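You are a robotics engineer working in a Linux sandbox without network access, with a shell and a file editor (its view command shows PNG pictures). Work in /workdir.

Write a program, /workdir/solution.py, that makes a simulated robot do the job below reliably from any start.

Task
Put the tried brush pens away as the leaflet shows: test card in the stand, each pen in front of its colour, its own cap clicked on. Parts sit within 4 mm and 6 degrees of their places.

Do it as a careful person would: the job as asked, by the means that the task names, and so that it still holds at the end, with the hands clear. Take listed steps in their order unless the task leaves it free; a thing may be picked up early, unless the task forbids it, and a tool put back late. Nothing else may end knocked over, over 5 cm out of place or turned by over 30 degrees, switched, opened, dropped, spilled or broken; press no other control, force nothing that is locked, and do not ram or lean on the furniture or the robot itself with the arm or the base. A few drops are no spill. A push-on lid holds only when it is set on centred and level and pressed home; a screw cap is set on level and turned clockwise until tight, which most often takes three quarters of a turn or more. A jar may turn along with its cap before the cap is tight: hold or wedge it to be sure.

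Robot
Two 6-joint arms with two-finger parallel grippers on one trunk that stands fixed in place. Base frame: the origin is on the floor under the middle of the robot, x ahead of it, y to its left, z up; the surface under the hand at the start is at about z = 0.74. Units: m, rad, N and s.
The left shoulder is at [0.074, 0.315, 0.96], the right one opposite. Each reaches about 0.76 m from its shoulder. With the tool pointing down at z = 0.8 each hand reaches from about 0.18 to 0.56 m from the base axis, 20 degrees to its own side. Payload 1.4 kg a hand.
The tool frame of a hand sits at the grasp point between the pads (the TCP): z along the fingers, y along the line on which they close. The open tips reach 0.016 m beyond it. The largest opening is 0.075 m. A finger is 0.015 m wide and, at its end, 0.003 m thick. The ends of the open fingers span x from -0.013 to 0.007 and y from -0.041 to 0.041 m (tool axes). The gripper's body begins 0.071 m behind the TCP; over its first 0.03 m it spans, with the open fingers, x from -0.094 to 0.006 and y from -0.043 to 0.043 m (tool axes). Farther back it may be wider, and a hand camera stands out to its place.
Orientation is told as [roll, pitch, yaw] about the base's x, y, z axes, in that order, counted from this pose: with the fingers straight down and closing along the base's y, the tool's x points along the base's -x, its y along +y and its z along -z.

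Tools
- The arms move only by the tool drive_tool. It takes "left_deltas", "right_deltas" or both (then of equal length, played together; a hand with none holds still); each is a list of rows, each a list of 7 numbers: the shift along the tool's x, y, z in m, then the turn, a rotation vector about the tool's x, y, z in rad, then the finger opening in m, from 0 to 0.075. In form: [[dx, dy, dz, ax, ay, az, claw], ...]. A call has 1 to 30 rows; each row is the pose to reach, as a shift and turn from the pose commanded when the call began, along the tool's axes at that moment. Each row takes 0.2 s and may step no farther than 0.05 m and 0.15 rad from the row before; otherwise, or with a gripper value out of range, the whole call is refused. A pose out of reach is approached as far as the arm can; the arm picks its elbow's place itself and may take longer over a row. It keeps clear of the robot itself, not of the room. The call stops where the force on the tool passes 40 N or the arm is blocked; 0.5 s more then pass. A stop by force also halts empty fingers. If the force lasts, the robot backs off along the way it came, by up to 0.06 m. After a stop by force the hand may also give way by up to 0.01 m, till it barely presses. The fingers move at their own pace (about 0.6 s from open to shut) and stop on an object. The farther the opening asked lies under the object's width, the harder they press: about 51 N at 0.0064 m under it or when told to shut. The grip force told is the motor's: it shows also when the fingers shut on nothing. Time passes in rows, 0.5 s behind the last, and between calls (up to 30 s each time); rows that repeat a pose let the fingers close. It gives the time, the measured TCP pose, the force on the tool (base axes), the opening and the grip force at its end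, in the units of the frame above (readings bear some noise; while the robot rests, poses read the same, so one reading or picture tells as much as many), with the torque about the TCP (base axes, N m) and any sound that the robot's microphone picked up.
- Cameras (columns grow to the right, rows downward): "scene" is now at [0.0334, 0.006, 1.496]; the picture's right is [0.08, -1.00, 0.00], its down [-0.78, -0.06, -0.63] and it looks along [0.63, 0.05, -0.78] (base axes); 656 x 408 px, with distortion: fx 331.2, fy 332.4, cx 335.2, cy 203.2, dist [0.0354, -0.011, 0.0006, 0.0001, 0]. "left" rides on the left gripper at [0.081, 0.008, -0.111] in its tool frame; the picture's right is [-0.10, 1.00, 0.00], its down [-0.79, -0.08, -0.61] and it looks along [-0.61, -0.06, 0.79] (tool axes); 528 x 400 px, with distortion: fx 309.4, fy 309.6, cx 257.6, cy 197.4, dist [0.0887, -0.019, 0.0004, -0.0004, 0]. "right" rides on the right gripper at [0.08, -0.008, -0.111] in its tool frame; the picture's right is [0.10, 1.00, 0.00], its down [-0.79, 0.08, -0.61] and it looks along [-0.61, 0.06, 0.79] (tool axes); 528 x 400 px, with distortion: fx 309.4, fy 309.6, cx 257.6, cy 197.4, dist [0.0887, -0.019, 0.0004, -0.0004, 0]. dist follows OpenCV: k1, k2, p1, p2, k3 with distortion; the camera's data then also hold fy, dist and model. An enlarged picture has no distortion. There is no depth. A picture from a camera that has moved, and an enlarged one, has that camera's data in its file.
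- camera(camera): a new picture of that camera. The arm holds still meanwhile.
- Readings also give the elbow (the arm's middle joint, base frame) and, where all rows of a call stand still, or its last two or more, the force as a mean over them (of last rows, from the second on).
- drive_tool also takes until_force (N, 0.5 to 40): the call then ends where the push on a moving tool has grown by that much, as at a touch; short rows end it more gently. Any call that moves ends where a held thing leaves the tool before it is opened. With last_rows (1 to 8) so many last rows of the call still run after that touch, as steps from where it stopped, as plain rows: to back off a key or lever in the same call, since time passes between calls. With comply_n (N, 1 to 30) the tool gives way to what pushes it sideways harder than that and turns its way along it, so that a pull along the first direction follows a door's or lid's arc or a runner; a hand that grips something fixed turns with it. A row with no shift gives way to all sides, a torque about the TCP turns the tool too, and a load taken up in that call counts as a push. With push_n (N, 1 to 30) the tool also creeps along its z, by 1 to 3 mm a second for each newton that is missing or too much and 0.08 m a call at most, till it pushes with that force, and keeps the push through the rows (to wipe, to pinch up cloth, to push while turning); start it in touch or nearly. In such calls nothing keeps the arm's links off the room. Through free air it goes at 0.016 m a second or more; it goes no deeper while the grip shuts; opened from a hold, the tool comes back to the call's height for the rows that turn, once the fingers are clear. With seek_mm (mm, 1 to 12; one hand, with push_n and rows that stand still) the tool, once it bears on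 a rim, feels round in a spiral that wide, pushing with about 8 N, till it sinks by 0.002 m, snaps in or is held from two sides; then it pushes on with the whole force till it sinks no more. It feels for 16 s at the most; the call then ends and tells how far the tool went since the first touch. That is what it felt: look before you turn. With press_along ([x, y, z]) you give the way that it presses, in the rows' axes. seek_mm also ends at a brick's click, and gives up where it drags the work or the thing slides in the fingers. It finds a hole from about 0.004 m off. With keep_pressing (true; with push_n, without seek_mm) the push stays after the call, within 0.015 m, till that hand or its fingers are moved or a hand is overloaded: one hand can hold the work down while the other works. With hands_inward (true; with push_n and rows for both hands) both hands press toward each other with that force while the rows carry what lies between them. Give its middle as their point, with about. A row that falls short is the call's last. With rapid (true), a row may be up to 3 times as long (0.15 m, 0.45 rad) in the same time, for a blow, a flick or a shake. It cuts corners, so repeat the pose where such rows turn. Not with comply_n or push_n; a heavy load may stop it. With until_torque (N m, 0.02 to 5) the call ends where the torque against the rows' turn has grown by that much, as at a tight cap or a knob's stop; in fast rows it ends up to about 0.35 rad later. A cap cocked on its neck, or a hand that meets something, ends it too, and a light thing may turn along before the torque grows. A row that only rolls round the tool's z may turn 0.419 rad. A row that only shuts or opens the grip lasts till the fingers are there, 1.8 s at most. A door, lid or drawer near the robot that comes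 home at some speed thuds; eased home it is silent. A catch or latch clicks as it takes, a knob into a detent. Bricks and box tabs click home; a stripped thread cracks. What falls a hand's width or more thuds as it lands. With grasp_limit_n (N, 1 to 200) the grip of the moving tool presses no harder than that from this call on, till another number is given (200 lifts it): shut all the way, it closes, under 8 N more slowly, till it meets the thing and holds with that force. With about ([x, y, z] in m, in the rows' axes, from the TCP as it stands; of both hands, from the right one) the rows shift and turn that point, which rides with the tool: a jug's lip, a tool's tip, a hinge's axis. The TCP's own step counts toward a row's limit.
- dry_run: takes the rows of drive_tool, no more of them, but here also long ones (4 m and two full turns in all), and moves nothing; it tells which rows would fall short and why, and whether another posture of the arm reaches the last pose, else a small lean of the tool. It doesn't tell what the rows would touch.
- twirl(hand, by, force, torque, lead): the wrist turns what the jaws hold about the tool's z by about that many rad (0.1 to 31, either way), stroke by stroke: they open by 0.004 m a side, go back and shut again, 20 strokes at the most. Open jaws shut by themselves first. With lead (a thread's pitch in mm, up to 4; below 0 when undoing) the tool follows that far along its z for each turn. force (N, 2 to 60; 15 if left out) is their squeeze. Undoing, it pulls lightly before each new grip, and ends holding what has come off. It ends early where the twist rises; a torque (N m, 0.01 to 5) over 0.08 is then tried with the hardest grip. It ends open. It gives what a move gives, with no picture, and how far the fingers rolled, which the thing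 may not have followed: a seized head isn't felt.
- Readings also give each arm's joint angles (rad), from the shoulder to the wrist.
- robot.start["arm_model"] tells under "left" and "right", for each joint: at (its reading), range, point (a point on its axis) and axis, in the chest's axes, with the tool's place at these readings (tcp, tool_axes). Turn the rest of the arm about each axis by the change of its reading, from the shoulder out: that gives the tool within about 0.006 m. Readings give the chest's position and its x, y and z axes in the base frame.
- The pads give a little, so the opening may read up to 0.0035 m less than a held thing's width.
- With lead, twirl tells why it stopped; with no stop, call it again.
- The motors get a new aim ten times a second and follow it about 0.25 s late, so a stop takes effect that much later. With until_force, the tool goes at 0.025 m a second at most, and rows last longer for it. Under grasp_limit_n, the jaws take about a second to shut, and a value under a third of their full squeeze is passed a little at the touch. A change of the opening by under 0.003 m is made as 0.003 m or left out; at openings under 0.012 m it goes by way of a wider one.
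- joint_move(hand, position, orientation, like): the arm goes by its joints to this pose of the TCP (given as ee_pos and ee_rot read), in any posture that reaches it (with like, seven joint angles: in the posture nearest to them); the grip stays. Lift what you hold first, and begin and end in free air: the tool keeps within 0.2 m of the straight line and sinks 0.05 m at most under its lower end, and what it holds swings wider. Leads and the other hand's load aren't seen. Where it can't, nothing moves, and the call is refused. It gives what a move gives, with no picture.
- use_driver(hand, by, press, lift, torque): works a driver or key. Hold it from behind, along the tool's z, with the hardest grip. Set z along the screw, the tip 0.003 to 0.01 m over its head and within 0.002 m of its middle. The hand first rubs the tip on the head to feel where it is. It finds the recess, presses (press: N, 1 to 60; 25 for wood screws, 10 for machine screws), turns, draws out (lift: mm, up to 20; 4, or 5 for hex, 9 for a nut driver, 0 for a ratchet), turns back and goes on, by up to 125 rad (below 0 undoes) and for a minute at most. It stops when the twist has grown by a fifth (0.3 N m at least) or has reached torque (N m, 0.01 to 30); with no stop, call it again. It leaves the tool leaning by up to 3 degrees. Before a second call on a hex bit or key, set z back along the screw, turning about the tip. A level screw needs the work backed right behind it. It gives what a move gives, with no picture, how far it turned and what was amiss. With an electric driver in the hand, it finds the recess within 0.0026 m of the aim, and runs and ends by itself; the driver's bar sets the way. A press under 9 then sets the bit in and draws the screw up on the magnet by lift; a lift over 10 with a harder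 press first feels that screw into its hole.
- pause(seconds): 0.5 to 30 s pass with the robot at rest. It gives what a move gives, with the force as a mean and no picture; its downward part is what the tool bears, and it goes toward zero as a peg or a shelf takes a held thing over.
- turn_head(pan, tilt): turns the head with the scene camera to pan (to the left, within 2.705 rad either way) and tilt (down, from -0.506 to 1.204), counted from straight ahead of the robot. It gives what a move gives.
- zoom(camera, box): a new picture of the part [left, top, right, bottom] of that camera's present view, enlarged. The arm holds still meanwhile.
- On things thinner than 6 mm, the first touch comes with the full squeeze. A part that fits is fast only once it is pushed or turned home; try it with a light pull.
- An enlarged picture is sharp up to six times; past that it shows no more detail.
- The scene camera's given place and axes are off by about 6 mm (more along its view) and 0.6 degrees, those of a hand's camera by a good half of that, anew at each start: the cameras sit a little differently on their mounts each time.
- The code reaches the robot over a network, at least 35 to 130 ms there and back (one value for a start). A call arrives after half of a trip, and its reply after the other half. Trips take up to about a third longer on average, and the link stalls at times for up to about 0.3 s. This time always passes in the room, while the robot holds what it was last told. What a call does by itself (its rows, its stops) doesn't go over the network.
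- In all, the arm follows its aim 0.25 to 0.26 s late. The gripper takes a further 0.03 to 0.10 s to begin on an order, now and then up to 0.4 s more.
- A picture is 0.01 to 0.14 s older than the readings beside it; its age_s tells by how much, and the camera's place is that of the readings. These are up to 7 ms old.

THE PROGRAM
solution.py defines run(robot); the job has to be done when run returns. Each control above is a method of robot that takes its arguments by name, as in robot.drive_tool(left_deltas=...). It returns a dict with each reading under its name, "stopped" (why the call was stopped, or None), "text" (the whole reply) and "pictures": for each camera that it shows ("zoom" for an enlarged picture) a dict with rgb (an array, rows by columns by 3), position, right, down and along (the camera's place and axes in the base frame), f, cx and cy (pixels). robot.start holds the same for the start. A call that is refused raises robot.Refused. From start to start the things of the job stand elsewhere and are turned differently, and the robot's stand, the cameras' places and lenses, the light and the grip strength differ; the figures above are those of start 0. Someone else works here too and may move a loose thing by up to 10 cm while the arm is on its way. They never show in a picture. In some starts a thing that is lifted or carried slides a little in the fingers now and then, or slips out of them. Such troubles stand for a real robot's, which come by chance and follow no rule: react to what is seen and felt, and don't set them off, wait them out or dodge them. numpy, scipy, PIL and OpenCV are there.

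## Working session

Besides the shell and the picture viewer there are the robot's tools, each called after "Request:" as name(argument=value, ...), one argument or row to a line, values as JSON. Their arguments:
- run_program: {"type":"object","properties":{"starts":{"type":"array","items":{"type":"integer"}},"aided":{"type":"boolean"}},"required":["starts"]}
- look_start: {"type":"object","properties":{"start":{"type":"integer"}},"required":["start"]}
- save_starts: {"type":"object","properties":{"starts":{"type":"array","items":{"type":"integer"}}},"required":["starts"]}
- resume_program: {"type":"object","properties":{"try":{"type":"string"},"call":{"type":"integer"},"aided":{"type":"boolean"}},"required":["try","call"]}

Start 0 reads:
time: 0.0
left_ee_pos: [0.2128, 0.5103, 0.969]
left_ee_rot: [0.007, 0.002, 0.011]
left_ft_force: [0.1, 1.4, -0.7]
left_torque: [0.0, -0.01, 0.01]
left_width: 0.0749
left_finger_force: 0.1
left_joint angles: [-0.817, 0.059, 0.0, 1.808, 1.271, 1.576, -0.806]
left_elbow: [0.085, 0.3257, 1.2239]
right_ee_pos: [0.2945, -0.4043, 1.0]
right_ee_rot: [-0.007, 0.011, -0.01]
right_ft_force: [-1.1, 0.0, -0.6]
right_torque: [-0.03, 0.0, 0.02]
right_width: 0.0749
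right_finger_force: 0.0
right_joint angles: [-0.354, 0.105, 0.0, 1.639, 1.407, 1.581, -0.344]
right_elbow: [0.1051, -0.316, 1.2229]
chest position: [-0.0001, -0.0, 0.96]
chest axes: [[1.0, 0.0, 0.0], [0.0, 1.0, 0.0], [0.0, 0.0, 1.0]]
head pan, tilt: [0.077, 0.894]
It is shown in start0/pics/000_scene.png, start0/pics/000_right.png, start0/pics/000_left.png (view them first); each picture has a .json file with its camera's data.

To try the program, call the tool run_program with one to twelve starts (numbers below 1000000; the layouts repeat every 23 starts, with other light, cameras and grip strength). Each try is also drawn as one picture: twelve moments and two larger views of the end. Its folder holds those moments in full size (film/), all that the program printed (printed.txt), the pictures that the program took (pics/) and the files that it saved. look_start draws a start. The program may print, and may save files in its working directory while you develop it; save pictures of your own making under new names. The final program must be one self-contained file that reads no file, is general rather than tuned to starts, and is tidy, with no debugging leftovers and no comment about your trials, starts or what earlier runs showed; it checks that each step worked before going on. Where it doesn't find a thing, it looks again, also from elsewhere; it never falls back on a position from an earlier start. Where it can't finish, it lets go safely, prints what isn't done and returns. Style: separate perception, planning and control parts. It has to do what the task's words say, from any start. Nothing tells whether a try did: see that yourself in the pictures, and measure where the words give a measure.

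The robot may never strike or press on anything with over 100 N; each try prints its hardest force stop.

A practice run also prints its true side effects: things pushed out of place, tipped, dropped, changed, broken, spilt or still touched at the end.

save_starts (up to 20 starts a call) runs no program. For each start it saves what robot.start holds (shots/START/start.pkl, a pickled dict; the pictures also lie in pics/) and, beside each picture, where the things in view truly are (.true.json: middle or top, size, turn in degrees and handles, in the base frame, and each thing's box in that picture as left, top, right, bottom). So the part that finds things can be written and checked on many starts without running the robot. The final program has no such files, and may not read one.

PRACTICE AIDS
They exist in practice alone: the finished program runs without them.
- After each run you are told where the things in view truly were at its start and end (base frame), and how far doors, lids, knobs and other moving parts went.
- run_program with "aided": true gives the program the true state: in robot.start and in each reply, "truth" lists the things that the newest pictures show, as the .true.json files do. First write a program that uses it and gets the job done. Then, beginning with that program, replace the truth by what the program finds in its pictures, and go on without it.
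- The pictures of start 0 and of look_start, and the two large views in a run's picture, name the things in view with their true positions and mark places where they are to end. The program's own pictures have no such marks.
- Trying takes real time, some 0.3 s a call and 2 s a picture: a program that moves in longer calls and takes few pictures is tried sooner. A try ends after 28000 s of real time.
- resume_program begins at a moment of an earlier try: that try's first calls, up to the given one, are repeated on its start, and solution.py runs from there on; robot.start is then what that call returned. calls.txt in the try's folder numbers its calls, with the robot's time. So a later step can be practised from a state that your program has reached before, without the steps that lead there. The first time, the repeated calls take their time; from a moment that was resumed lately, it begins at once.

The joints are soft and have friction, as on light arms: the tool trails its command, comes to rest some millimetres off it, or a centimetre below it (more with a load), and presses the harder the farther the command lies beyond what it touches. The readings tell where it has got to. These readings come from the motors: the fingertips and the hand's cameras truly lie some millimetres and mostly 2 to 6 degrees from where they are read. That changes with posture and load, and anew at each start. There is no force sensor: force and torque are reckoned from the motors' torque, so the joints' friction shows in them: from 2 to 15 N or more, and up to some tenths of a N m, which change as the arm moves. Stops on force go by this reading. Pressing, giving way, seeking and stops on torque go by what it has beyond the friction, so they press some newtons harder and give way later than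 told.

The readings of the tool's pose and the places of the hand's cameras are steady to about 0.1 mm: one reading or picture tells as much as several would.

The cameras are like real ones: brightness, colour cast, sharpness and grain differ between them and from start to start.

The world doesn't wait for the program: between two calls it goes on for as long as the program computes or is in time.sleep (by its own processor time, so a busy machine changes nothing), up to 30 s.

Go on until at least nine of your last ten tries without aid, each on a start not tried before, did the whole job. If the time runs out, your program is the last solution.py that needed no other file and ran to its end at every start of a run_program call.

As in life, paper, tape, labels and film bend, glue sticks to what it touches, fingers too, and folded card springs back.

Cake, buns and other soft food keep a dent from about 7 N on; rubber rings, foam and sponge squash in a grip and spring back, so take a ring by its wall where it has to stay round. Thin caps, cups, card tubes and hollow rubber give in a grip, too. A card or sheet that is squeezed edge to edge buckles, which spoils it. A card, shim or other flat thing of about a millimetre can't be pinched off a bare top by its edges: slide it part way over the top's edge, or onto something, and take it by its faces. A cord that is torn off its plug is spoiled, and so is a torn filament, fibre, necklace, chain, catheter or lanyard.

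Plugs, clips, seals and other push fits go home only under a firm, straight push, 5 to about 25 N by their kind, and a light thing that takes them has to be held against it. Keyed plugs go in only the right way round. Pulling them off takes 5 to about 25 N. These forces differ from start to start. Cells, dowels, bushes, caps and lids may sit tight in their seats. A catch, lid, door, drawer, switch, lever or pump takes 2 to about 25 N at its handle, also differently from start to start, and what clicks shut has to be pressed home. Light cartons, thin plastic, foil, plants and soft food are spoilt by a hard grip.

```bash
cd /workdir; ls -laR . | head -50; cat start0/pics/*.json; nproc; free -g; python3 -V; pip list 2>/dev/null
```

```text
.:
total 16
drwxr-xr-x  4 agent agent 4096 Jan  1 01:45 .
drwxr-xr-x 22 root  root  4096 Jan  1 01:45 ..
drwxr-xr-x  2 agent agent 4096 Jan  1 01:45 pics
drwxr-xr-x  3 agent agent 4096 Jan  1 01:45 start0

./pics:
total 8
drwxr-xr-x 2 agent agent 4096 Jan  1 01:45 .
drwxr-xr-x 4 agent agent 4096 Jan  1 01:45 ..

./start0:
total 12
drwxr-xr-x 3 agent agent 4096 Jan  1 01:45 .
drwxr-xr-x 4 agent agent 4096 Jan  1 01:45 ..
drwxr-xr-x 2 agent agent 4096 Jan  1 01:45 pics

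./start0/pics:
total 972
drwxr-xr-x 2 agent agent   4096 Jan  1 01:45 .
drwxr-xr-x 3 agent agent   4096 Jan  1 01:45 ..
-rw-r--r-- 1 agent agent    276 Jan  1  1970 000_left.json
-rw-r--r-- 1 agent agent 282227 Jan  1  1970 000_left.png
-rw-r--r-- 1 agent agent    277 Jan  1  1970 000_right.json
-rw-r--r-- 1 agent agent 277706 Jan  1  1970 000_right.png
-rw-r--r-- 1 agent agent    273 Jan  1  1970 000_scene.json
-rw-r--r-- 1 agent agent 413399 Jan  1  1970 000_scene.png
{"position": [0.1324, 0.5163, 1.0792], "right": [0.0881, 0.9961, 0.0056], "down": [0.7883, -0.0731, 0.6109], "along": [0.609, -0.0495, -0.7917], "f": 309.4, "cx": 257.6, "cy": 197.4, "fy": 309.6, "dist": [0.0887, -0.019, 0.0004, -0.0004, 0], "model": "radial", "age_s": 0.047}{"position": [0.2152, -0.4106, 1.1112], "right": [-0.0869, 0.9962, -0.0059], "down": [0.7937, 0.0729, 0.6039], "along": [0.6021, 0.0477, -0.797], "f": 309.4, "cx": 257.6, "cy": 197.4, "fy": 309.6, "dist": [0.0887, -0.019, 0.0004, -0.0004, 0], "model": "radial", "age_s": 0.017}{"position": [0.0334, 0.006, 1.496], "right": [0.0763, -0.9971, 0.0], "down": [-0.7767, -0.0594, -0.6271], "along": [0.6253, 0.0479, -0.7789], "f": 331.2, "cx": 335.2, "cy": 203.2, "fy": 332.4, "dist": [0.0354, -0.011, 0.0006, 0.0001, 0], "model": "radial", "age_s": 0.026}2
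               total        used        free      shared  buff/cache   available
Mem:               3           0           3           0           0           3
Swap:              0           0           0
Python 3.13.15
```

View /workdir/start0/pics/000_scene.png

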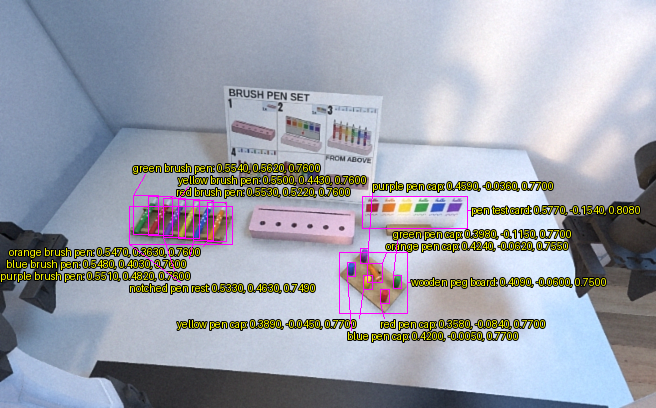

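View /workdir/start0/pics/000_right.png

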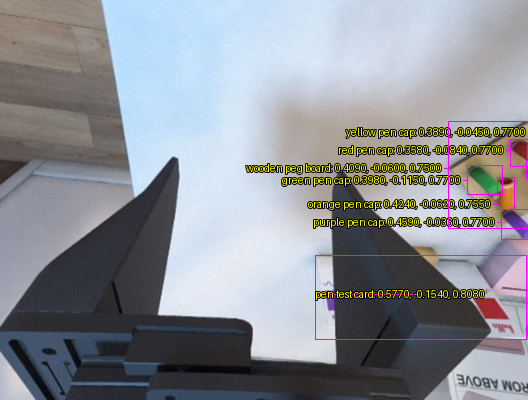

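View /workdir/start0/pics/000_left.png

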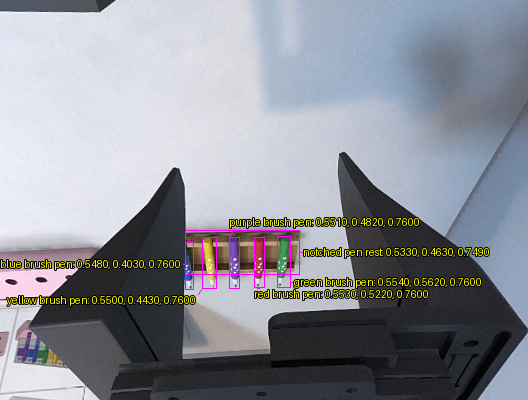

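```bash
cd /workdir; cat > solution.py <<'E'
import numpy as np
from PIL import Image
def run(robot):
    print(robot.start.keys())
    print(robot.start['text'])
    print(robot.start['arm_model'])
    print(robot.start.get('truth'))
    for i,b in enumerate([[215,80,395,200],[220,90,310,150],[300,90,390,150],[220,135,310,195],[300,135,390,195],[120,185,240,260],[240,190,365,260],[355,180,475,255],[320,240,430,320]]):
        r=robot.zoom(camera='scene',box=b)
        p=r['pictures']['zoom']
        print({k:v for k,v in p.items() if k!='rgb'},p['rgb'].shape)
        Image.fromarray(p['rgb']).save(f'z{i}.png')
    print(r['text'])
E
```

```text
(no output)
```

Request:
run_program(
  starts=[0],
  aided=true,
)

```text
start 0: the program ran to its end; ended at 2 s after 9 calls; force stops 0; side effects: none; picture: runs/001_start0/film.png
truly, at the start (base frame, m): pen test card middle [0.577, -0.154, 0.808], turned -85.0 degrees; red brush pen middle [0.553, 0.522, 0.76], turned -92.0 degrees; orange brush pen middle [0.547, 0.363, 0.76], turned -92.0 degrees; yellow brush pen middle [0.55, 0.443, 0.76], turned -92.0 degrees; green brush pen middle [0.554, 0.562, 0.76], turned -92.0 degrees; blue brush pen middle [0.548, 0.403, 0.76], turned -92.0 degrees; purple brush pen middle [0.551, 0.482, 0.76], turned -92.0 degrees; red pen cap middle [0.358, -0.084, 0.77], turned -128.0 degrees; orange pen cap middle [0.424, -0.062, 0.755], turned 123.0 degrees; yellow pen cap middle [0.389, -0.045, 0.77], turned -128.0 degrees; green pen cap middle [0.398, -0.115, 0.77], turned -128.0 degrees; blue pen cap middle [0.42, -0.005, 0.77], turned -128.0 degrees; purple pen cap middle [0.459, -0.036, 0.77], turned -128.0 degrees; notched pen rest middle [0.533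, 0.463, 0.749], turned -92.0 degrees; wooden peg board middle [0.409, -0.06, 0.75], turned -128.0 degrees
truly, at the end (base frame, m): pen test card middle [0.577, -0.154, 0.808], turned -85.0 degrees; red brush pen middle [0.553, 0.522, 0.76], turned -92.0 degrees; orange brush pen middle [0.547, 0.363, 0.76], turned -92.0 degrees; yellow brush pen middle [0.55, 0.443, 0.76], turned -92.0 degrees; green brush pen middle [0.554, 0.562, 0.76], turned -92.0 degrees; blue brush pen middle [0.548, 0.403, 0.76], turned -92.0 degrees; purple brush pen middle [0.551, 0.482, 0.76], turned -92.0 degrees; red pen cap middle [0.358, -0.084, 0.77], turned -128.0 degrees; orange pen cap middle [0.424, -0.062, 0.755], turned 123.0 degrees; yellow pen cap middle [0.389, -0.045, 0.77], turned -128.0 degrees; green pen cap middle [0.398, -0.115, 0.77], turned -128.0 degrees; blue pen cap middle [0.42, -0.005, 0.77], turned -128.0 degrees; purple pen cap middle [0.459, -0.036, 0.77], turned -128.0 degrees; notched pen rest middle [0.533, 0.463, 0.749], turned -92.0 degrees; wooden peg board middle [0.409, -0.06, 0.75], turned -128.0 degrees
 0.09, 0.019], 'yaw': -92.0, 'tilt': 0, 'foot_top_z': [0.74, 0.759]}, {'name': 'wooden peg board', 'centre': [0.409, -0.06, 0.75], 'size': [0.14, 0.09, 0.02], 'yaw': -128.0, 'tilt': 0, 'foot_top_z': [0.74, 0.76]}]
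{'position': array([0.0334, 0.006 , 1.496 ]), 'right': array([ 0.0763, -0.9971,  0.    ]), 'down': array([-0.7767, -0.0594, -0.6271]), 'along': array([ 0.6253,  0.0479, -0.7789]), 'f': 1145.6, 'cx': 431.6, 'cy': 422.7, 'age_s': 0.039} (412, 656, 3)
{'position': array([0.0334, 0.006 , 1.496 ]), 'right': array([ 0.0763, -0.9971,  0.    ]), 'down': array([-0.7767, -0.0594, -0.6271]), 'along': array([ 0.6253,  0.0479, -0.7789]), 'f': 2288.0, 'cx': 810.7, 'cy': 776.4, 'age_s': 0.023} (412, 656, 3)
{'position': array([0.0334, 0.006 , 1.496 ]), 'right': array([ 0.0763, -0.9971,  0.    ]), 'down': array([-0.7767, -0.0594, -0.6271]), 'along': array([ 0.6253,  0.0479, -0.7789]), 'f': 2291.2, 'cx': 260.2, 'cy': 777.5, 'age_s': 0.05} (412, 656, 3)
{'position': array([0.0334, 0.006 , 1.496 ]), 'right': array([ 0.0763, -0.9971,  0.    ]), 'down': array([-0.7767, -0.0594, -0.6271]), 'along': array([ 0.6253,  0.0479, -0.7789]), 'f': 2281.9, 'cx': 809.9, 'cy': 467.5, 'age_s': 0.033} (412, 656, 3)
{'position': array([0.0334, 0.006 , 1.496 ]), 'right': array([ 0.0763, -0.9971,  0.    ]), 'down': array([-0.7767, -0.0594, -0.6271]), 'along': array([ 0.6253,  0.0479, -0.7789]), 'f': 2281.9, 'cx': 260.5, 'cy': 467.5, 'age_s': 0.04} (412, 656, 3)
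{'position': array([0.0334, 0.006 , 1.496 ]), 'right': array([ 0.0763, -0.9971,  0.    ]), 'down': array([-0.7767, -0.0594, -0.6271]), 'along': array([ 0.6253,  0.0479, -0.7789]), 'f': 1830.4, 'cx': 1177.4, 'cy': 100.0, 'age_s': 0.033} (412, 656, 3)
{'position': array([0.0334, 0.006 , 1.496 ]), 'right': array([ 0.0763, -0.9971,  0.    ]), 'down': array([-0.7767, -0.0594, -0.6271]), 'along': array([ 0.6253,  0.0479, -0.7789]), 'f': 1742.1, 'cx': 499.2, 'cy': 91.5, 'age_s': 0.027} (412, 656, 3)
{'position': array([0.0334, 0.006 , 1.496 ]), 'right': array([ 0.0763, -0.9971,  0.    ]), 'down': array([-0.7767, -0.0594, -0.6271]), 'along': array([ 0.6253,  0.0479, -0.7789]), 'f': 1823.3, 'cx': -109.1, 'cy': 127.5, 'age_s': 0.03} (412, 656, 3)
{'position': array([0.0334, 0.006 , 1.496 ]), 'right': array([ 0.0763, -0.9971,  0.    ]), 'down': array([-0.7767, -0.0594, -0.6271]), 'along': array([ 0.6253,  0.0479, -0.7789]), 'f': 1718.9, 'cx': 122.1, 'cy': -189.8, 'age_s': 0.034} (412, 656, 3)
5.19 times; it has an f, cx and cy of its own
```

Request:
save_starts(
  starts=[0,1,2,3,4,5,6,7,8,9,10,11],
)

```text
shots/0: start.pkl, pics/000_scene.true.json, pics/000_right.true.json, pics/000_left.true.json
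shots/1: start.pkl, pics/000_scene.true.json, pics/000_right.true.json, pics/000_left.true.json
shots/2: start.pkl, pics/000_scene.true.json, pics/000_right.true.json, pics/000_left.true.json
shots/3: start.pkl, pics/000_scene.true.json, pics/000_right.true.json, pics/000_left.true.json
shots/4: start.pkl, pics/000_scene.true.json, pics/000_right.true.json, pics/000_left.true.json
shots/5: start.pkl, pics/000_scene.true.json, pics/000_right.true.json, pics/000_left.true.json
shots/6: start.pkl, pics/000_scene.true.json, pics/000_right.true.json, pics/000_left.true.json
shots/7: start.pkl, pics/000_scene.true.json, pics/000_right.true.json, pics/000_left.true.json
shots/8: start.pkl, pics/000_scene.true.json, pics/000_right.true.json, pics/000_left.true.json
shots/9: start.pkl, pics/000_scene.true.json, pics/000_right.true.json, pics/000_left.true.json
shots/10: start.pkl, pics/000_scene.true.json, pics/000_right.true.json, pics/000_left.true.json
shots/11: start.pkl, pics/000_scene.true.json, pics/000_right.true.json, pics/000_left.true.json
```

```bash
cd /workdir; ls -R runs/001_start0; cat runs/001_start0/printed.txt | cut -c1-6000 | head -40; cat shots/0/pics/000_scene.true.json
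```

```text
runs/001_start0:
calls.txt
film
film.png
pics
printed.txt
solution.py
z0.png
z1.png
z2.png
z3.png
z4.png
z5.png
z6.png
z7.png
z8.png

runs/001_start0/film:
00_0s.png
01_0s.png
02_0s.png
03_0s.png
04_0s.png
05_0s.png
06_2s.png
07_2s.png
08_2s.png
09_2s.png
10_2s.png
11_2s.png

runs/001_start0/pics:
000_left.json
000_left.png
000_right.json
000_right.png
000_scene.json
000_scene.png
001_zoom.json
001_zoom.png
002_zoom.json
002_zoom.png
003_zoom.json
003_zoom.png
004_zoom.json
004_zoom.png
005_zoom.json
005_zoom.png
006_zoom.json
006_zoom.png
007_zoom.json
007_zoom.png
008_zoom.json
008_zoom.png
009_zoom.json
009_zoom.png
dict_keys(['stopped', 'text', 'time', 'left_ee_pos', 'left_ee_rot', 'left_ft_force', 'left_torque', 'left_width', 'left_finger_force', 'left_joint angles', 'left_elbow', 'right_ee_pos', 'right_ee_rot', 'right_ft_force', 'right_torque', 'right_width', 'right_finger_force', 'right_joint angles', 'right_elbow', 'chest position', 'chest axes', 'head pan, tilt', 'truth', 'pictures', 'arm_model'])
time: 0.0
left_ee_pos: [0.2128, 0.5103, 0.969]
left_ee_rot: [0.007, 0.002, 0.011]
left_ft_force: [0.1, 1.4, -0.7]
left_torque: [0.0, -0.01, 0.01]
left_width: 0.0749
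left_finger_force: 0.1
left_joint angles: [-0.817, 0.059, 0.0, 1.808, 1.271, 1.576, -0.806]
left_elbow: [0.085, 0.3257, 1.2239]
right_ee_pos: [0.2945, -0.4043, 1.0]
right_ee_rot: [-0.007, 0.011, -0.01]
right_ft_force: [-1.1, 0.0, -0.6]
right_torque: [-0.03, 0.0, 0.02]
right_width: 0.0749
right_finger_force: 0.0
right_joint angles: [-0.354, 0.105, 0.0, 1.639, 1.407, 1.581, -0.344]
right_elbow: [0.1051, -0.316, 1.2229]
chest position: [-0.0001, -0.0, 0.96]
chest axes: [[1.0, 0.0, 0.0], [0.0, 1.0, 0.0], [0.0, 0.0, 1.0]]
head pan, tilt: [0.077, 0.894]
{'left': {'at': [-0.81681, 0.05986, 0.0, 1.80746, 1.27043, 1.57603, -0.80669], 'range': [[-2.58309, 3.01942], [-1.53589, 2.05949], [0.0, 0.0], [0.03491, 3.05433], [-1.53589, 1.53589], [0.03491, 3.10669], [-2.05949, 2.05949]], 'point': [[0.06, 0.3, -0.0409], [0.0737, 0.3146, 0.0], [0.0737, 0.3146, 0.0], [0.0845, 0.3261, 0.2635], [0.2569, 0.5097, 0.2493], [0.2841, 0.5387, 0.1754], [0.257, 0.5101, 0.14]], 'axis': [[0.0, 0.0, -1.0], [-0.729, 0.6845, 0.0], [0.0, 0.0, 0.0], [-0.729, 0.6845, 0.0], [-0.729, 0.6845, 0.0], [0.6845, 0.729, 0.0037], [0.0013, -0.0063, 1.0]], 'slides': [False, False, False, False, False, False, False], 'tcp': [0.2129, 0.5105, 0.0091], 'tool_axes': [[-0.9999, -0.0102, 0.0012], [-0.0102, 0.9999, 0.0063], [-0.0013, 0.0063, -1.0]]}, 'right': {'at': [-0.35343, 0.10472, 0.0, 1.63799, 1.40639, 1.58057, -0.34366], 'range': [[-2.58309, 3.01942], [-1.53589, 2.05949], [0.0, 0.0], [0.03491, 3.05433], [-1.53589, 1.53589], [0.03491, 3.10669], [-2.05949, 2.05949]], 'point': [[0.06, -0.3, -0.0409], [0.0788, -0.3069, 0.0], [0.0788, -0.3069, 0.0], [0.1047, -0.3165, 0.2626], [0.3408, -0.4036, 0.2797], [0.3773, -0.4171, 0.2054], [0.3399, -0.4036, 0.1704]], 'axis': [[0.0, 0.0, 1.0], [0.3461, 0.9382, 0.0], [0.0, 0.0, 0.0], [0.3461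, 0.9382, 0.0], [0.3461, 0.9382, 0.0], [-0.9382, 0.3461, 0.0075], [-0.0104, -0.0065, -0.9999]], 'slides': [False, False, False, False, False, False, False], 'tcp': [0.2945, -0.404, 0.0399], 'tool_axes': [[-0.9999, 0.0098, 0.0103], [0.0097, 0.9999, -0.0066], [-0.0104, -0.0065, -0.9999]]}}
[{'name': 'pen test card', 'centre': [0.577, -0.154, 0.808], 'size': [0.25, 0.003, 0.124], 'yaw': -85.0, 'tilt': 2, 'foot_top_z': [0.746, 0.87]}, {'name': 'red brush pen', 'centre': [0.553, 0.522, 0.76], 'size': [0.014, 0.014, 0.132], 'yaw': -92.0, 'tilt': 90, 'foot_top_z': [0.752, 0.768]}, {'name': 'orange brush pen', 'centre': [0.547, 0.363, 0.76], 'size': [0.014, 0.014, 0.132], 'yaw': -92.0, 'tilt': 90, 'foot_top_z': [0.752, 0.768]}, {'name': 'yellow brush pen', 'centre': [0.55, 0.443, 0.76], 'size': [0.014, 0.014, 0.132], 'yaw': -92.0, 'tilt': 90, 'foot_top_z': [0.752, 0.768]}, {'name': 'green brush pen', 'centre': [0.554, 0.562, 0.76], 'size': [0.014, 0.014, 0.132], 'yaw': -92.0, 'tilt': 90, 'foot_top_z': [0.752, 0.768]}, {'name': 'blue brush pen', 'centre': [0.548, 0.403, 0.76], 'size': [0.014, 0.014, 0.132], 'yaw': -92.0, 'tilt': 90, 'foot_top_z': [0.752, 0.768]}, {'name': 'purple brush pen', 'centre': [0.551, 0.482, 0.76], 'size': [0.014, 0.014, 0.132], 'yaw': -92.0, 'tilt': 90, 'foot_top_z': [0.752, 0.768]}, {'name': 'red pen cap', 'centre': [0.358, -0.084, 0.77], 'size': [0.015, 0.015, 0.045], 'yaw': -128.0, 'tilt': 0, 'foot_top_z': [0.748, 0.793]}, {'name': 'orange pen cap', 'centre': [0.424, -0.062, 0.755], 'size': [0.015, 0.015, 0.045], 'yaw': 123.0, 'tilt': 90, 'foot_top_z': [0.746, 0.764]}, {'name': 'yellow pen cap', 'centre': [0.389, -0.045, 0.77], 'size': [0.015, 0.015, 0.045], 'yaw': -128.0, 'tilt': 0, 'foot_top_z': [0.748, 0.793]}, {'name': 'green pen cap', 'centre': [0.398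, -0.115, 0.77], 'size': [0.015, 0.015, 0.045], 'yaw': -128.0, 'tilt': 0, 'foot_top_z': [0.748, 0.793]}, {'name': 'blue pen cap', 'centre': [0.42, -0.005, 0.77], 'size': [0.015, 0.015, 0.045], 'yaw': -128.0, 'tilt': 0, 'foot_top_z': [0.748, 0.793]}, {'name': 'purple pen cap', 'centre': [0.459, -0.036, 0.77], 'size': [0.015, 0.015, 0.045], 'yaw': -128.0, 'tilt': 0, 'foot_top_z': [0.748, 0.793]}, {'name': 'notched pen rest', 'centre': [0.533, 0.463, 0.749], 'size': [0.25, 0.09, 0.019], 'yaw': -92.0, 'tilt': 0, 'foot_top_z': [0.74, 0.759]}, {'name': 'wooden peg board', 'centre': [0.409, -0.06, 0.75], 'size': [0.14, 0.09, 0.02], 'yaw': -128.0, 'tilt': 0, 'foot_top_z': [0.74, 0.76]}]
{'position': array([0.0334, 0.006 , 1.496 ]), 'right': array([ 0.0763, -0.9971,  0.    ]), 'down': array([-0.7767, -0.0594, -0.6271]), 'along': array([ 0.6253,  0.0479, -0.7789]), 'f': 1145.6, 'cx': 431.6, 'cy': 422.7, 'age_s': 0.039} (412, 656, 3)
{'position': array([0.0334, 0.006 , 1.496 ]), 'right': array([ 0.0763, -0.9971,  0.    ]), 'down': array([-0.7767, -0.0594, -0.6271]), 'along': array([ 0.6253,  0.0479, -0.7789]), 'f': 2288.0, 'cx': 810.7, 'cy': 776.4, 'age_s': 0.023} (412, 656, 3)
{'position': array([0.0334, 0.006 , 1.496 ]), 'right': array([ 0.0763, -0.9971,  0.    ]), 'down': array([-0.7767, -0.0594, -0.6271]), 'along': array([ 0.6253,  0.0479, -0.7789]), 'f': 2291.2, 'cx': 260.2, 'cy': 777.5, 'age_s': 0.05} (412, 656, 3)
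{'position': array([0.0334, 0.006 , 1.496 ]), 'right': array([ 0.0763, -0.9971,  0.    ]), 'down': array([-0.7767, -0.0594, -0.6271]), 'along': array([ 0.6253,  0.0479, -0.7789]), 'f': 2281.9, 'cx': 809.9, 'cy': 467.5, 'age_s': 0.033} (412, 656, 3)
{'position': array([0.0334, 0.006 , 1.496 ]), 'right': array([ 0.0763, -0.9971,  0.    ]), 'down': array([-0.7767, -0.0594, -0.6271]), 'along': array([ 0.6253,  0.0479, -0.7789]), 'f': 2281.9, 'cx': 260.5, 'cy': 467.5, 'age_s': 0.04} (412, 656, 3)
{'position': array([0.0334, 0.006 , 1.496 ]), 'right': array([ 0.0763, -0.9971,  0.    ]), 'down': array([-0.7767, -0.0594, -0.6271]), 'along': array([ 0.6253,  0.0479, -0.7789]), 'f': 1830.4, 'cx': 1177.4, 'cy': 100.0, 'age_s': 0.033} (412, 656, 3)
{'position': array([0.0334, 0.006 , 1.496 ]), 'right': array([ 0.0763, -0.9971,  0.    ]), 'down': array([-0.7767, -0.0594, -0.6271]), 'along': array([ 0.6253,  0.0479, -0.7789]), 'f': 1742.1, 'cx': 499.2, 'cy': 91.5, 'age_s': 0.027} (412, 656, 3)
{'position': array([0.0334, 0.006 , 1.496 ]), 'right': array([ 0.0763, -0.9971,  0.    ]), 'down': array([-0.7767, -0.0594, -0.6271]), 'along': array([ 0.6253,  0.0479, -0.7789]), 'f': 1823.3, 'cx': -109.1, 'cy': 127.5, 'age_s': 0.03} (412, 656, 3)
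{'position': array([0.0334, 0.006 , 1.496 ]), 'right': array([ 0.0763, -0.9971,  0.    ]), 'down': array([-0.7767, -0.0594, -0.6271]), 'along': array([ 0.6253,  0.0479, -0.7789]), 'f': 1718.9, 'cx': 122.1, 'cy': -189.8, 'age_s': 0.034} (412, 656, 3)
5.19 times; it has an f, cx and cy of its own
{"time_s": 0.0, "things": [{"name": "pen test card", "centre": [0.577, -0.154, 0.808], "size": [0.25, 0.003, 0.124], "yaw": -85.0, "tilt": 2, "foot_top_z": [0.746, 0.87], "box": [362, 196, 467, 228]}, {"name": "red brush pen", "centre": [0.553, 0.522, 0.76], "size": [0.014, 0.014, 0.132], "yaw": -92.0, "tilt": 90, "foot_top_z": [0.752, 0.768], "box": [148, 196, 172, 235]}, {"name": "orange brush pen", "centre": [0.547, 0.363, 0.76], "size": [0.014, 0.014, 0.132], "yaw": -92.0, "tilt": 90, "foot_top_z": [0.752, 0.768], "box": [207, 202, 226, 241]}, {"name": "yellow brush pen", "centre": [0.55, 0.443, 0.76], "size": [0.014, 0.014, 0.132], "yaw": -92.0, "tilt": 90, "foot_top_z": [0.752, 0.768], "box": [178, 199, 199, 238]}, {"name": "green brush pen", "centre": [0.554, 0.562, 0.76], "size": [0.014, 0.014, 0.132], "yaw": -92.0, "tilt": 90, "foot_top_z": [0.752, 0.768], "box": [133, 195, 158, 234]}, {"name": "blue brush pen", "centre": [0.548, 0.403, 0.76], "size": [0.014, 0.014, 0.132], "yaw": -92.0, "tilt": 90, "foot_top_z": [0.752, 0.768], "box": [193, 200, 213, 240]}, {"name": "purple brush pen", "centre": [0.551, 0.482, 0.76], "size": [0.014, 0.014, 0.132], "yaw": -92.0, "tilt": 90, "foot_top_z": [0.752, 0.768], "box": [163, 198, 185, 237]}, {"name": "red pen cap", "centre": [0.358, -0.084, 0.77], "size": [0.015, 0.015, 0.045], "yaw": -128.0, "tilt": 0, "foot_top_z": [0.748, 0.793], "box": [380, 289, 389, 303]}, {"name": "orange pen cap", "centre": [0.424, -0.062, 0.755], "size":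 [0.015, 0.015, 0.045], "yaw": 123.0, "tilt": 90, "foot_top_z": [0.746, 0.764], "box": [367, 263, 382, 282]}, {"name": "yellow pen cap", "centre": [0.389, -0.045, 0.77], "size": [0.015, 0.015, 0.045], "yaw": -128.0, "tilt": 0, "foot_top_z": [0.748, 0.793], "box": [363, 275, 372, 289]}, {"name": "green pen cap", "centre": [0.398, -0.115, 0.77], "size": [0.015, 0.015, 0.045], "yaw": -128.0, "tilt": 0, "foot_top_z": [0.748, 0.793], "box": [393, 275, 401, 288]}, {"name": "blue pen cap", "centre": [0.42, -0.005, 0.77], "size": [0.015, 0.015, 0.045], "yaw": -128.0, "tilt": 0, "foot_top_z": [0.748, 0.793], "box": [347, 262, 355, 276]}, {"name": "purple pen cap", "centre": [0.459, -0.036, 0.77], "size": [0.015, 0.015, 0.045], "yaw": -128.0, "tilt": 0, "foot_top_z": [0.748, 0.793], "box": [360, 248, 368, 263]}, {"name": "notched pen rest", "centre": [0.533, 0.463, 0.749], "size": [0.25, 0.09, 0.019], "yaw": -92.0, "tilt": 0, "foot_top_z": [0.74, 0.759], "box": [129, 206, 232, 244]}, {"name": "wooden peg board", "centre": [0.409, -0.06, 0.75], "size": [0.14, 0.09, 0.02], "yaw": -128.0, "tilt": 0, "foot_top_z": [0.74, 0.76], "box": [339, 252, 407, 313]}]}
```

View /workdir/runs/001_start0/film.png

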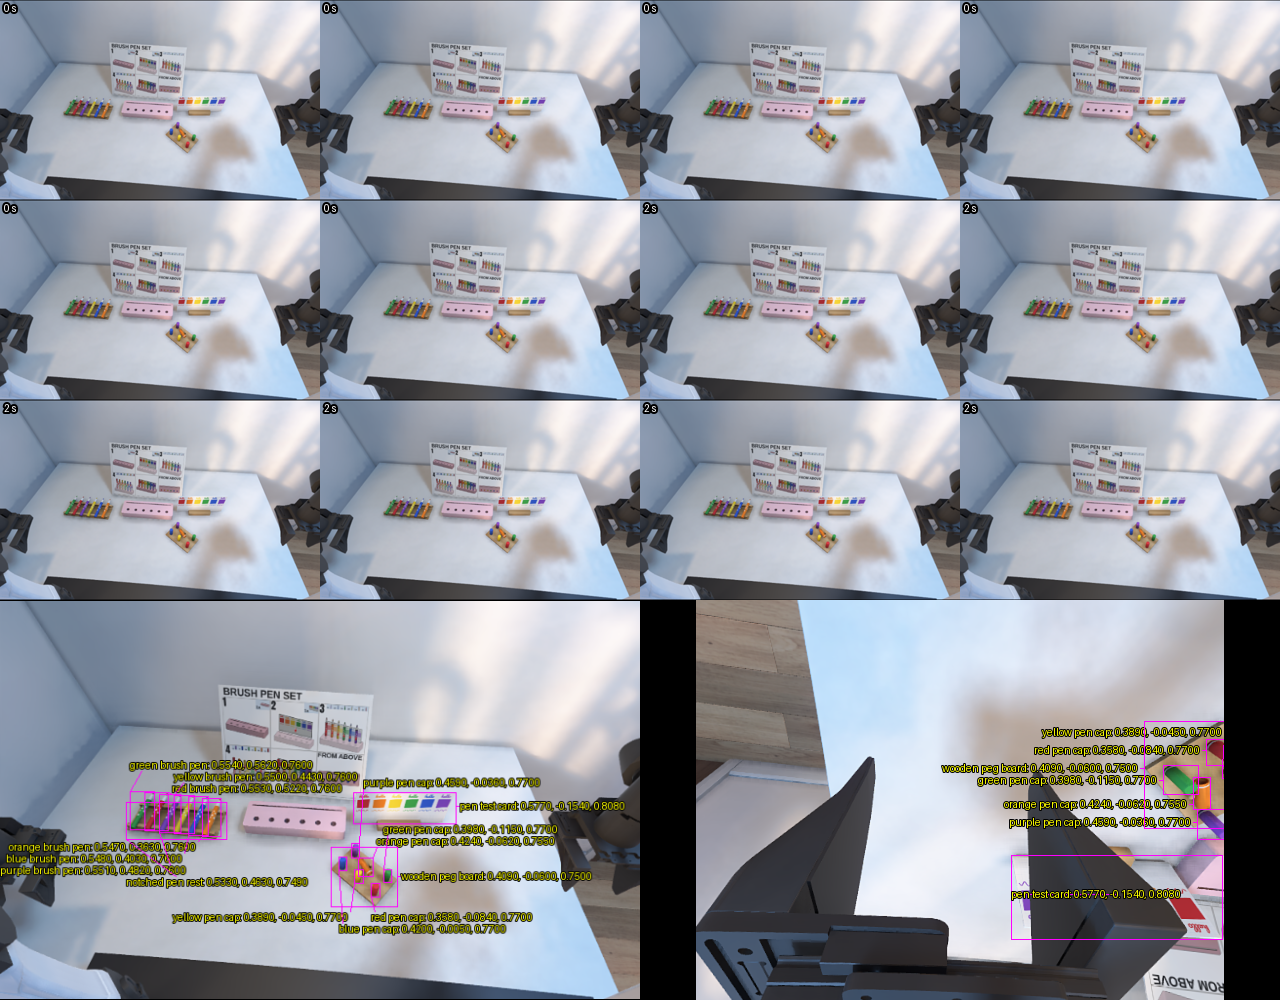

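```bash
cd /workdir; cat > mont.py <<'E'
import sys
from PIL import Image, ImageDraw
def mont(files,out,cols=2,scale=1.0,label=True):
    ims=[Image.open(f).convert('RGB') for f in files]
    ims=[i.resize((int(i.width*scale),int(i.height*scale)),Image.LANCZOS) for i in ims]
    w=max(i.width for i in ims);h=max(i.height for i in ims)
    rows=(len(ims)+cols-1)//cols
    M=Image.new('RGB',(w*cols,h*rows))
    for k,i in enumerate(ims):
        if label:
            d=ImageDraw.Draw(i); t='/'.join(files[k].split('/')[-3:]); d.rectangle([0,0,6*len(t)+4,12],fill=(0,0,0)); d.text((2,0),t,fill=(255,255,0))
        M.paste(i,((k%cols)*w,(k//cols)*h))
    M.save(out)
if __name__=='__main__':
    mont(sys.argv[4:],sys.argv[1],int(sys.argv[2]),float(sys.argv[3]))
E
cd runs/001_start0; python3 ../../mont.py /tmp/a.png 2 1 z1.png z2.png z3.png z4.png; python3 ../../mont.py /tmp/b.png 2 1 z5.png z6.png z7.png z8.png; cd ../..; python3 mont.py /tmp/c.png 3 0.9 shots/{1,2,3,4,5,6,7,8,9,10,11,0}/pics/000_scene.png
```

```text
(no output)
```

View /tmp/a.png

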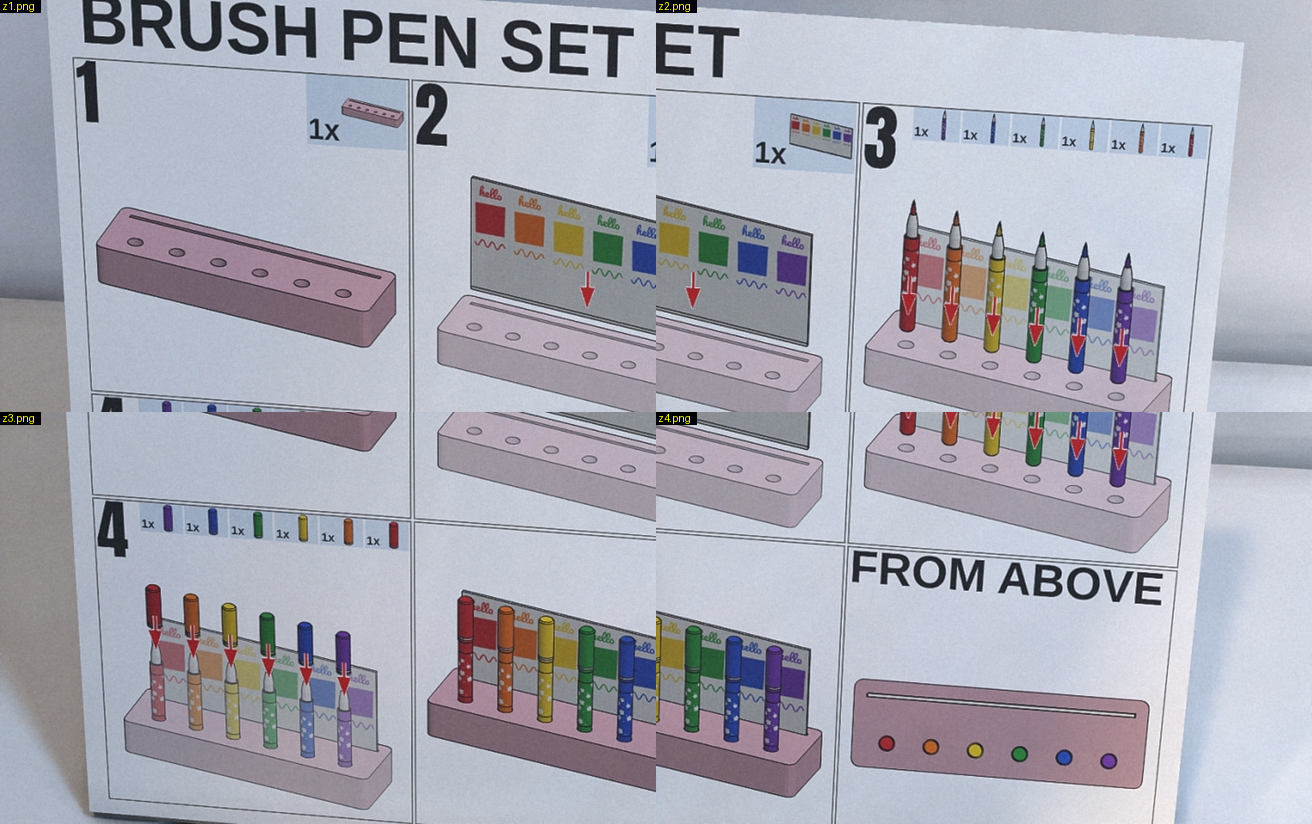

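View /tmp/b.png

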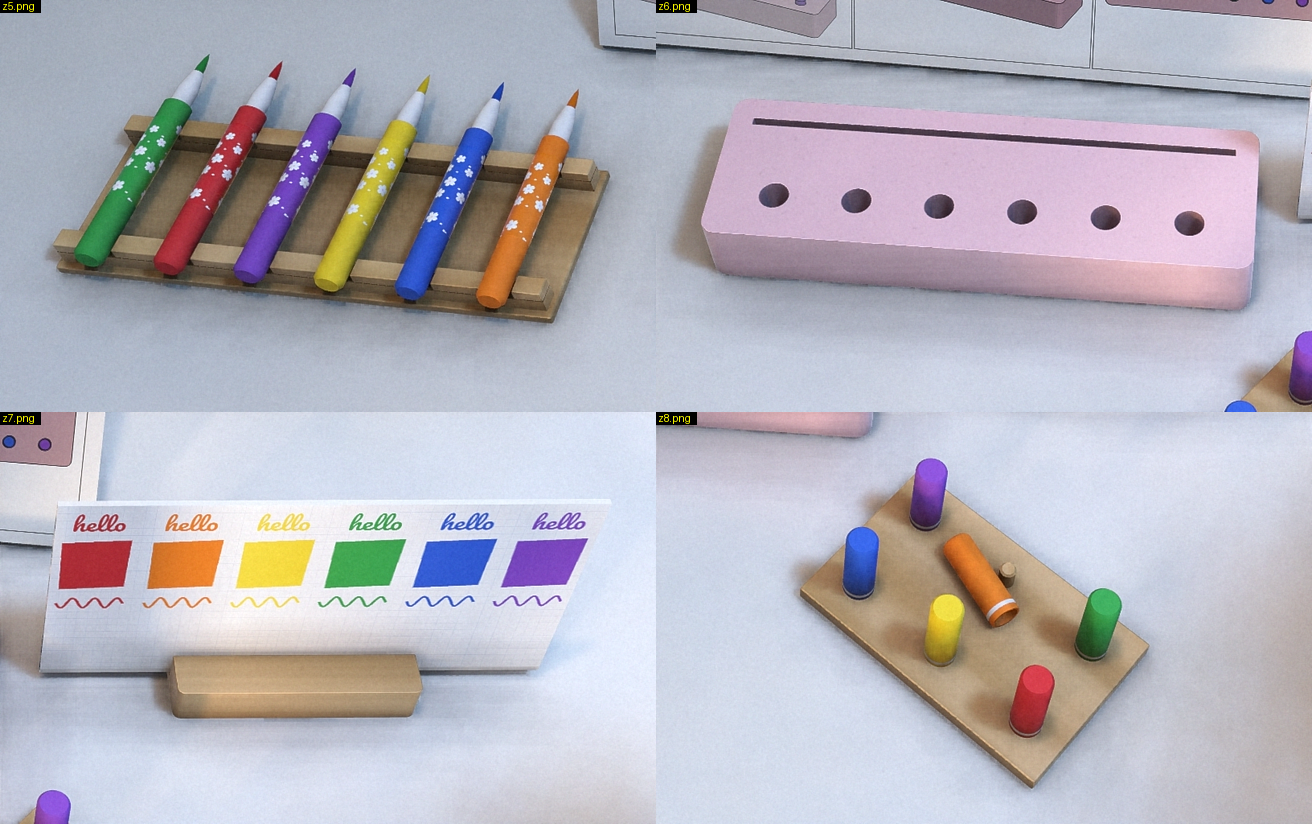

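View /tmp/c.png

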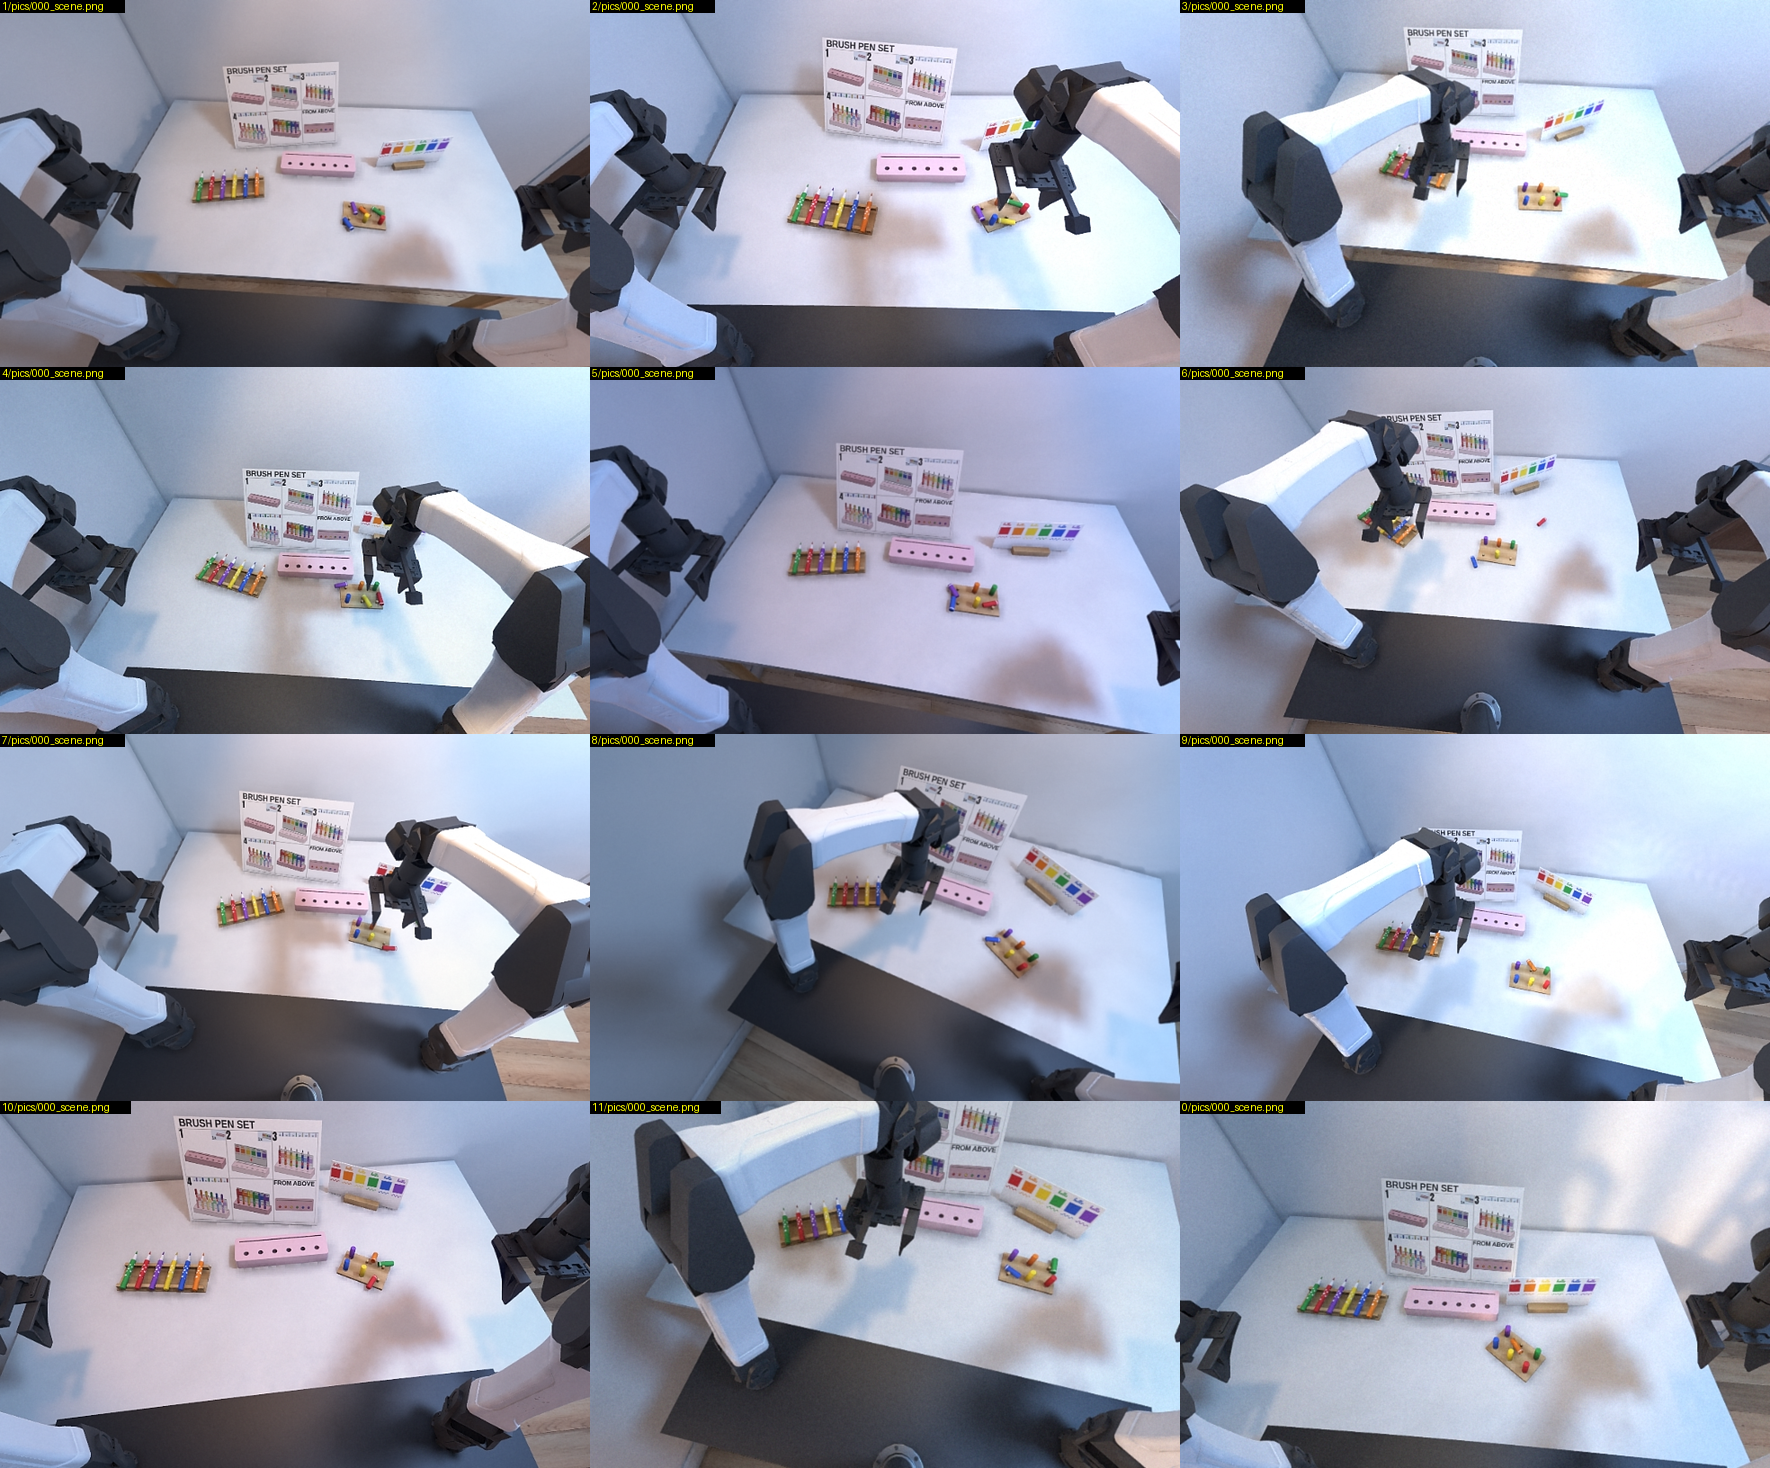

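Request:
save_starts(
  starts=[12,13,14,15,16,17,18,19,20,21,22],
)

```text
shots/12: start.pkl, pics/000_scene.true.json, pics/000_right.true.json, pics/000_left.true.json
shots/13: start.pkl, pics/000_scene.true.json, pics/000_right.true.json, pics/000_left.true.json
shots/14: start.pkl, pics/000_scene.true.json, pics/000_right.true.json, pics/000_left.true.json
shots/15: start.pkl, pics/000_scene.true.json, pics/000_right.true.json, pics/000_left.true.json
shots/16: start.pkl, pics/000_scene.true.json, pics/000_right.true.json, pics/000_left.true.json
shots/17: start.pkl, pics/000_scene.true.json, pics/000_right.true.json, pics/000_left.true.json
shots/18: start.pkl, pics/000_scene.true.json, pics/000_right.true.json, pics/000_left.true.json
shots/19: start.pkl, pics/000_scene.true.json, pics/000_right.true.json, pics/000_left.true.json
shots/20: start.pkl, pics/000_scene.true.json, pics/000_right.true.json, pics/000_left.true.json
shots/21: start.pkl, pics/000_scene.true.json, pics/000_right.true.json, pics/000_left.true.json
shots/22: start.pkl, pics/000_scene.true.json, pics/000_right.true.json, pics/000_left.true.json
```

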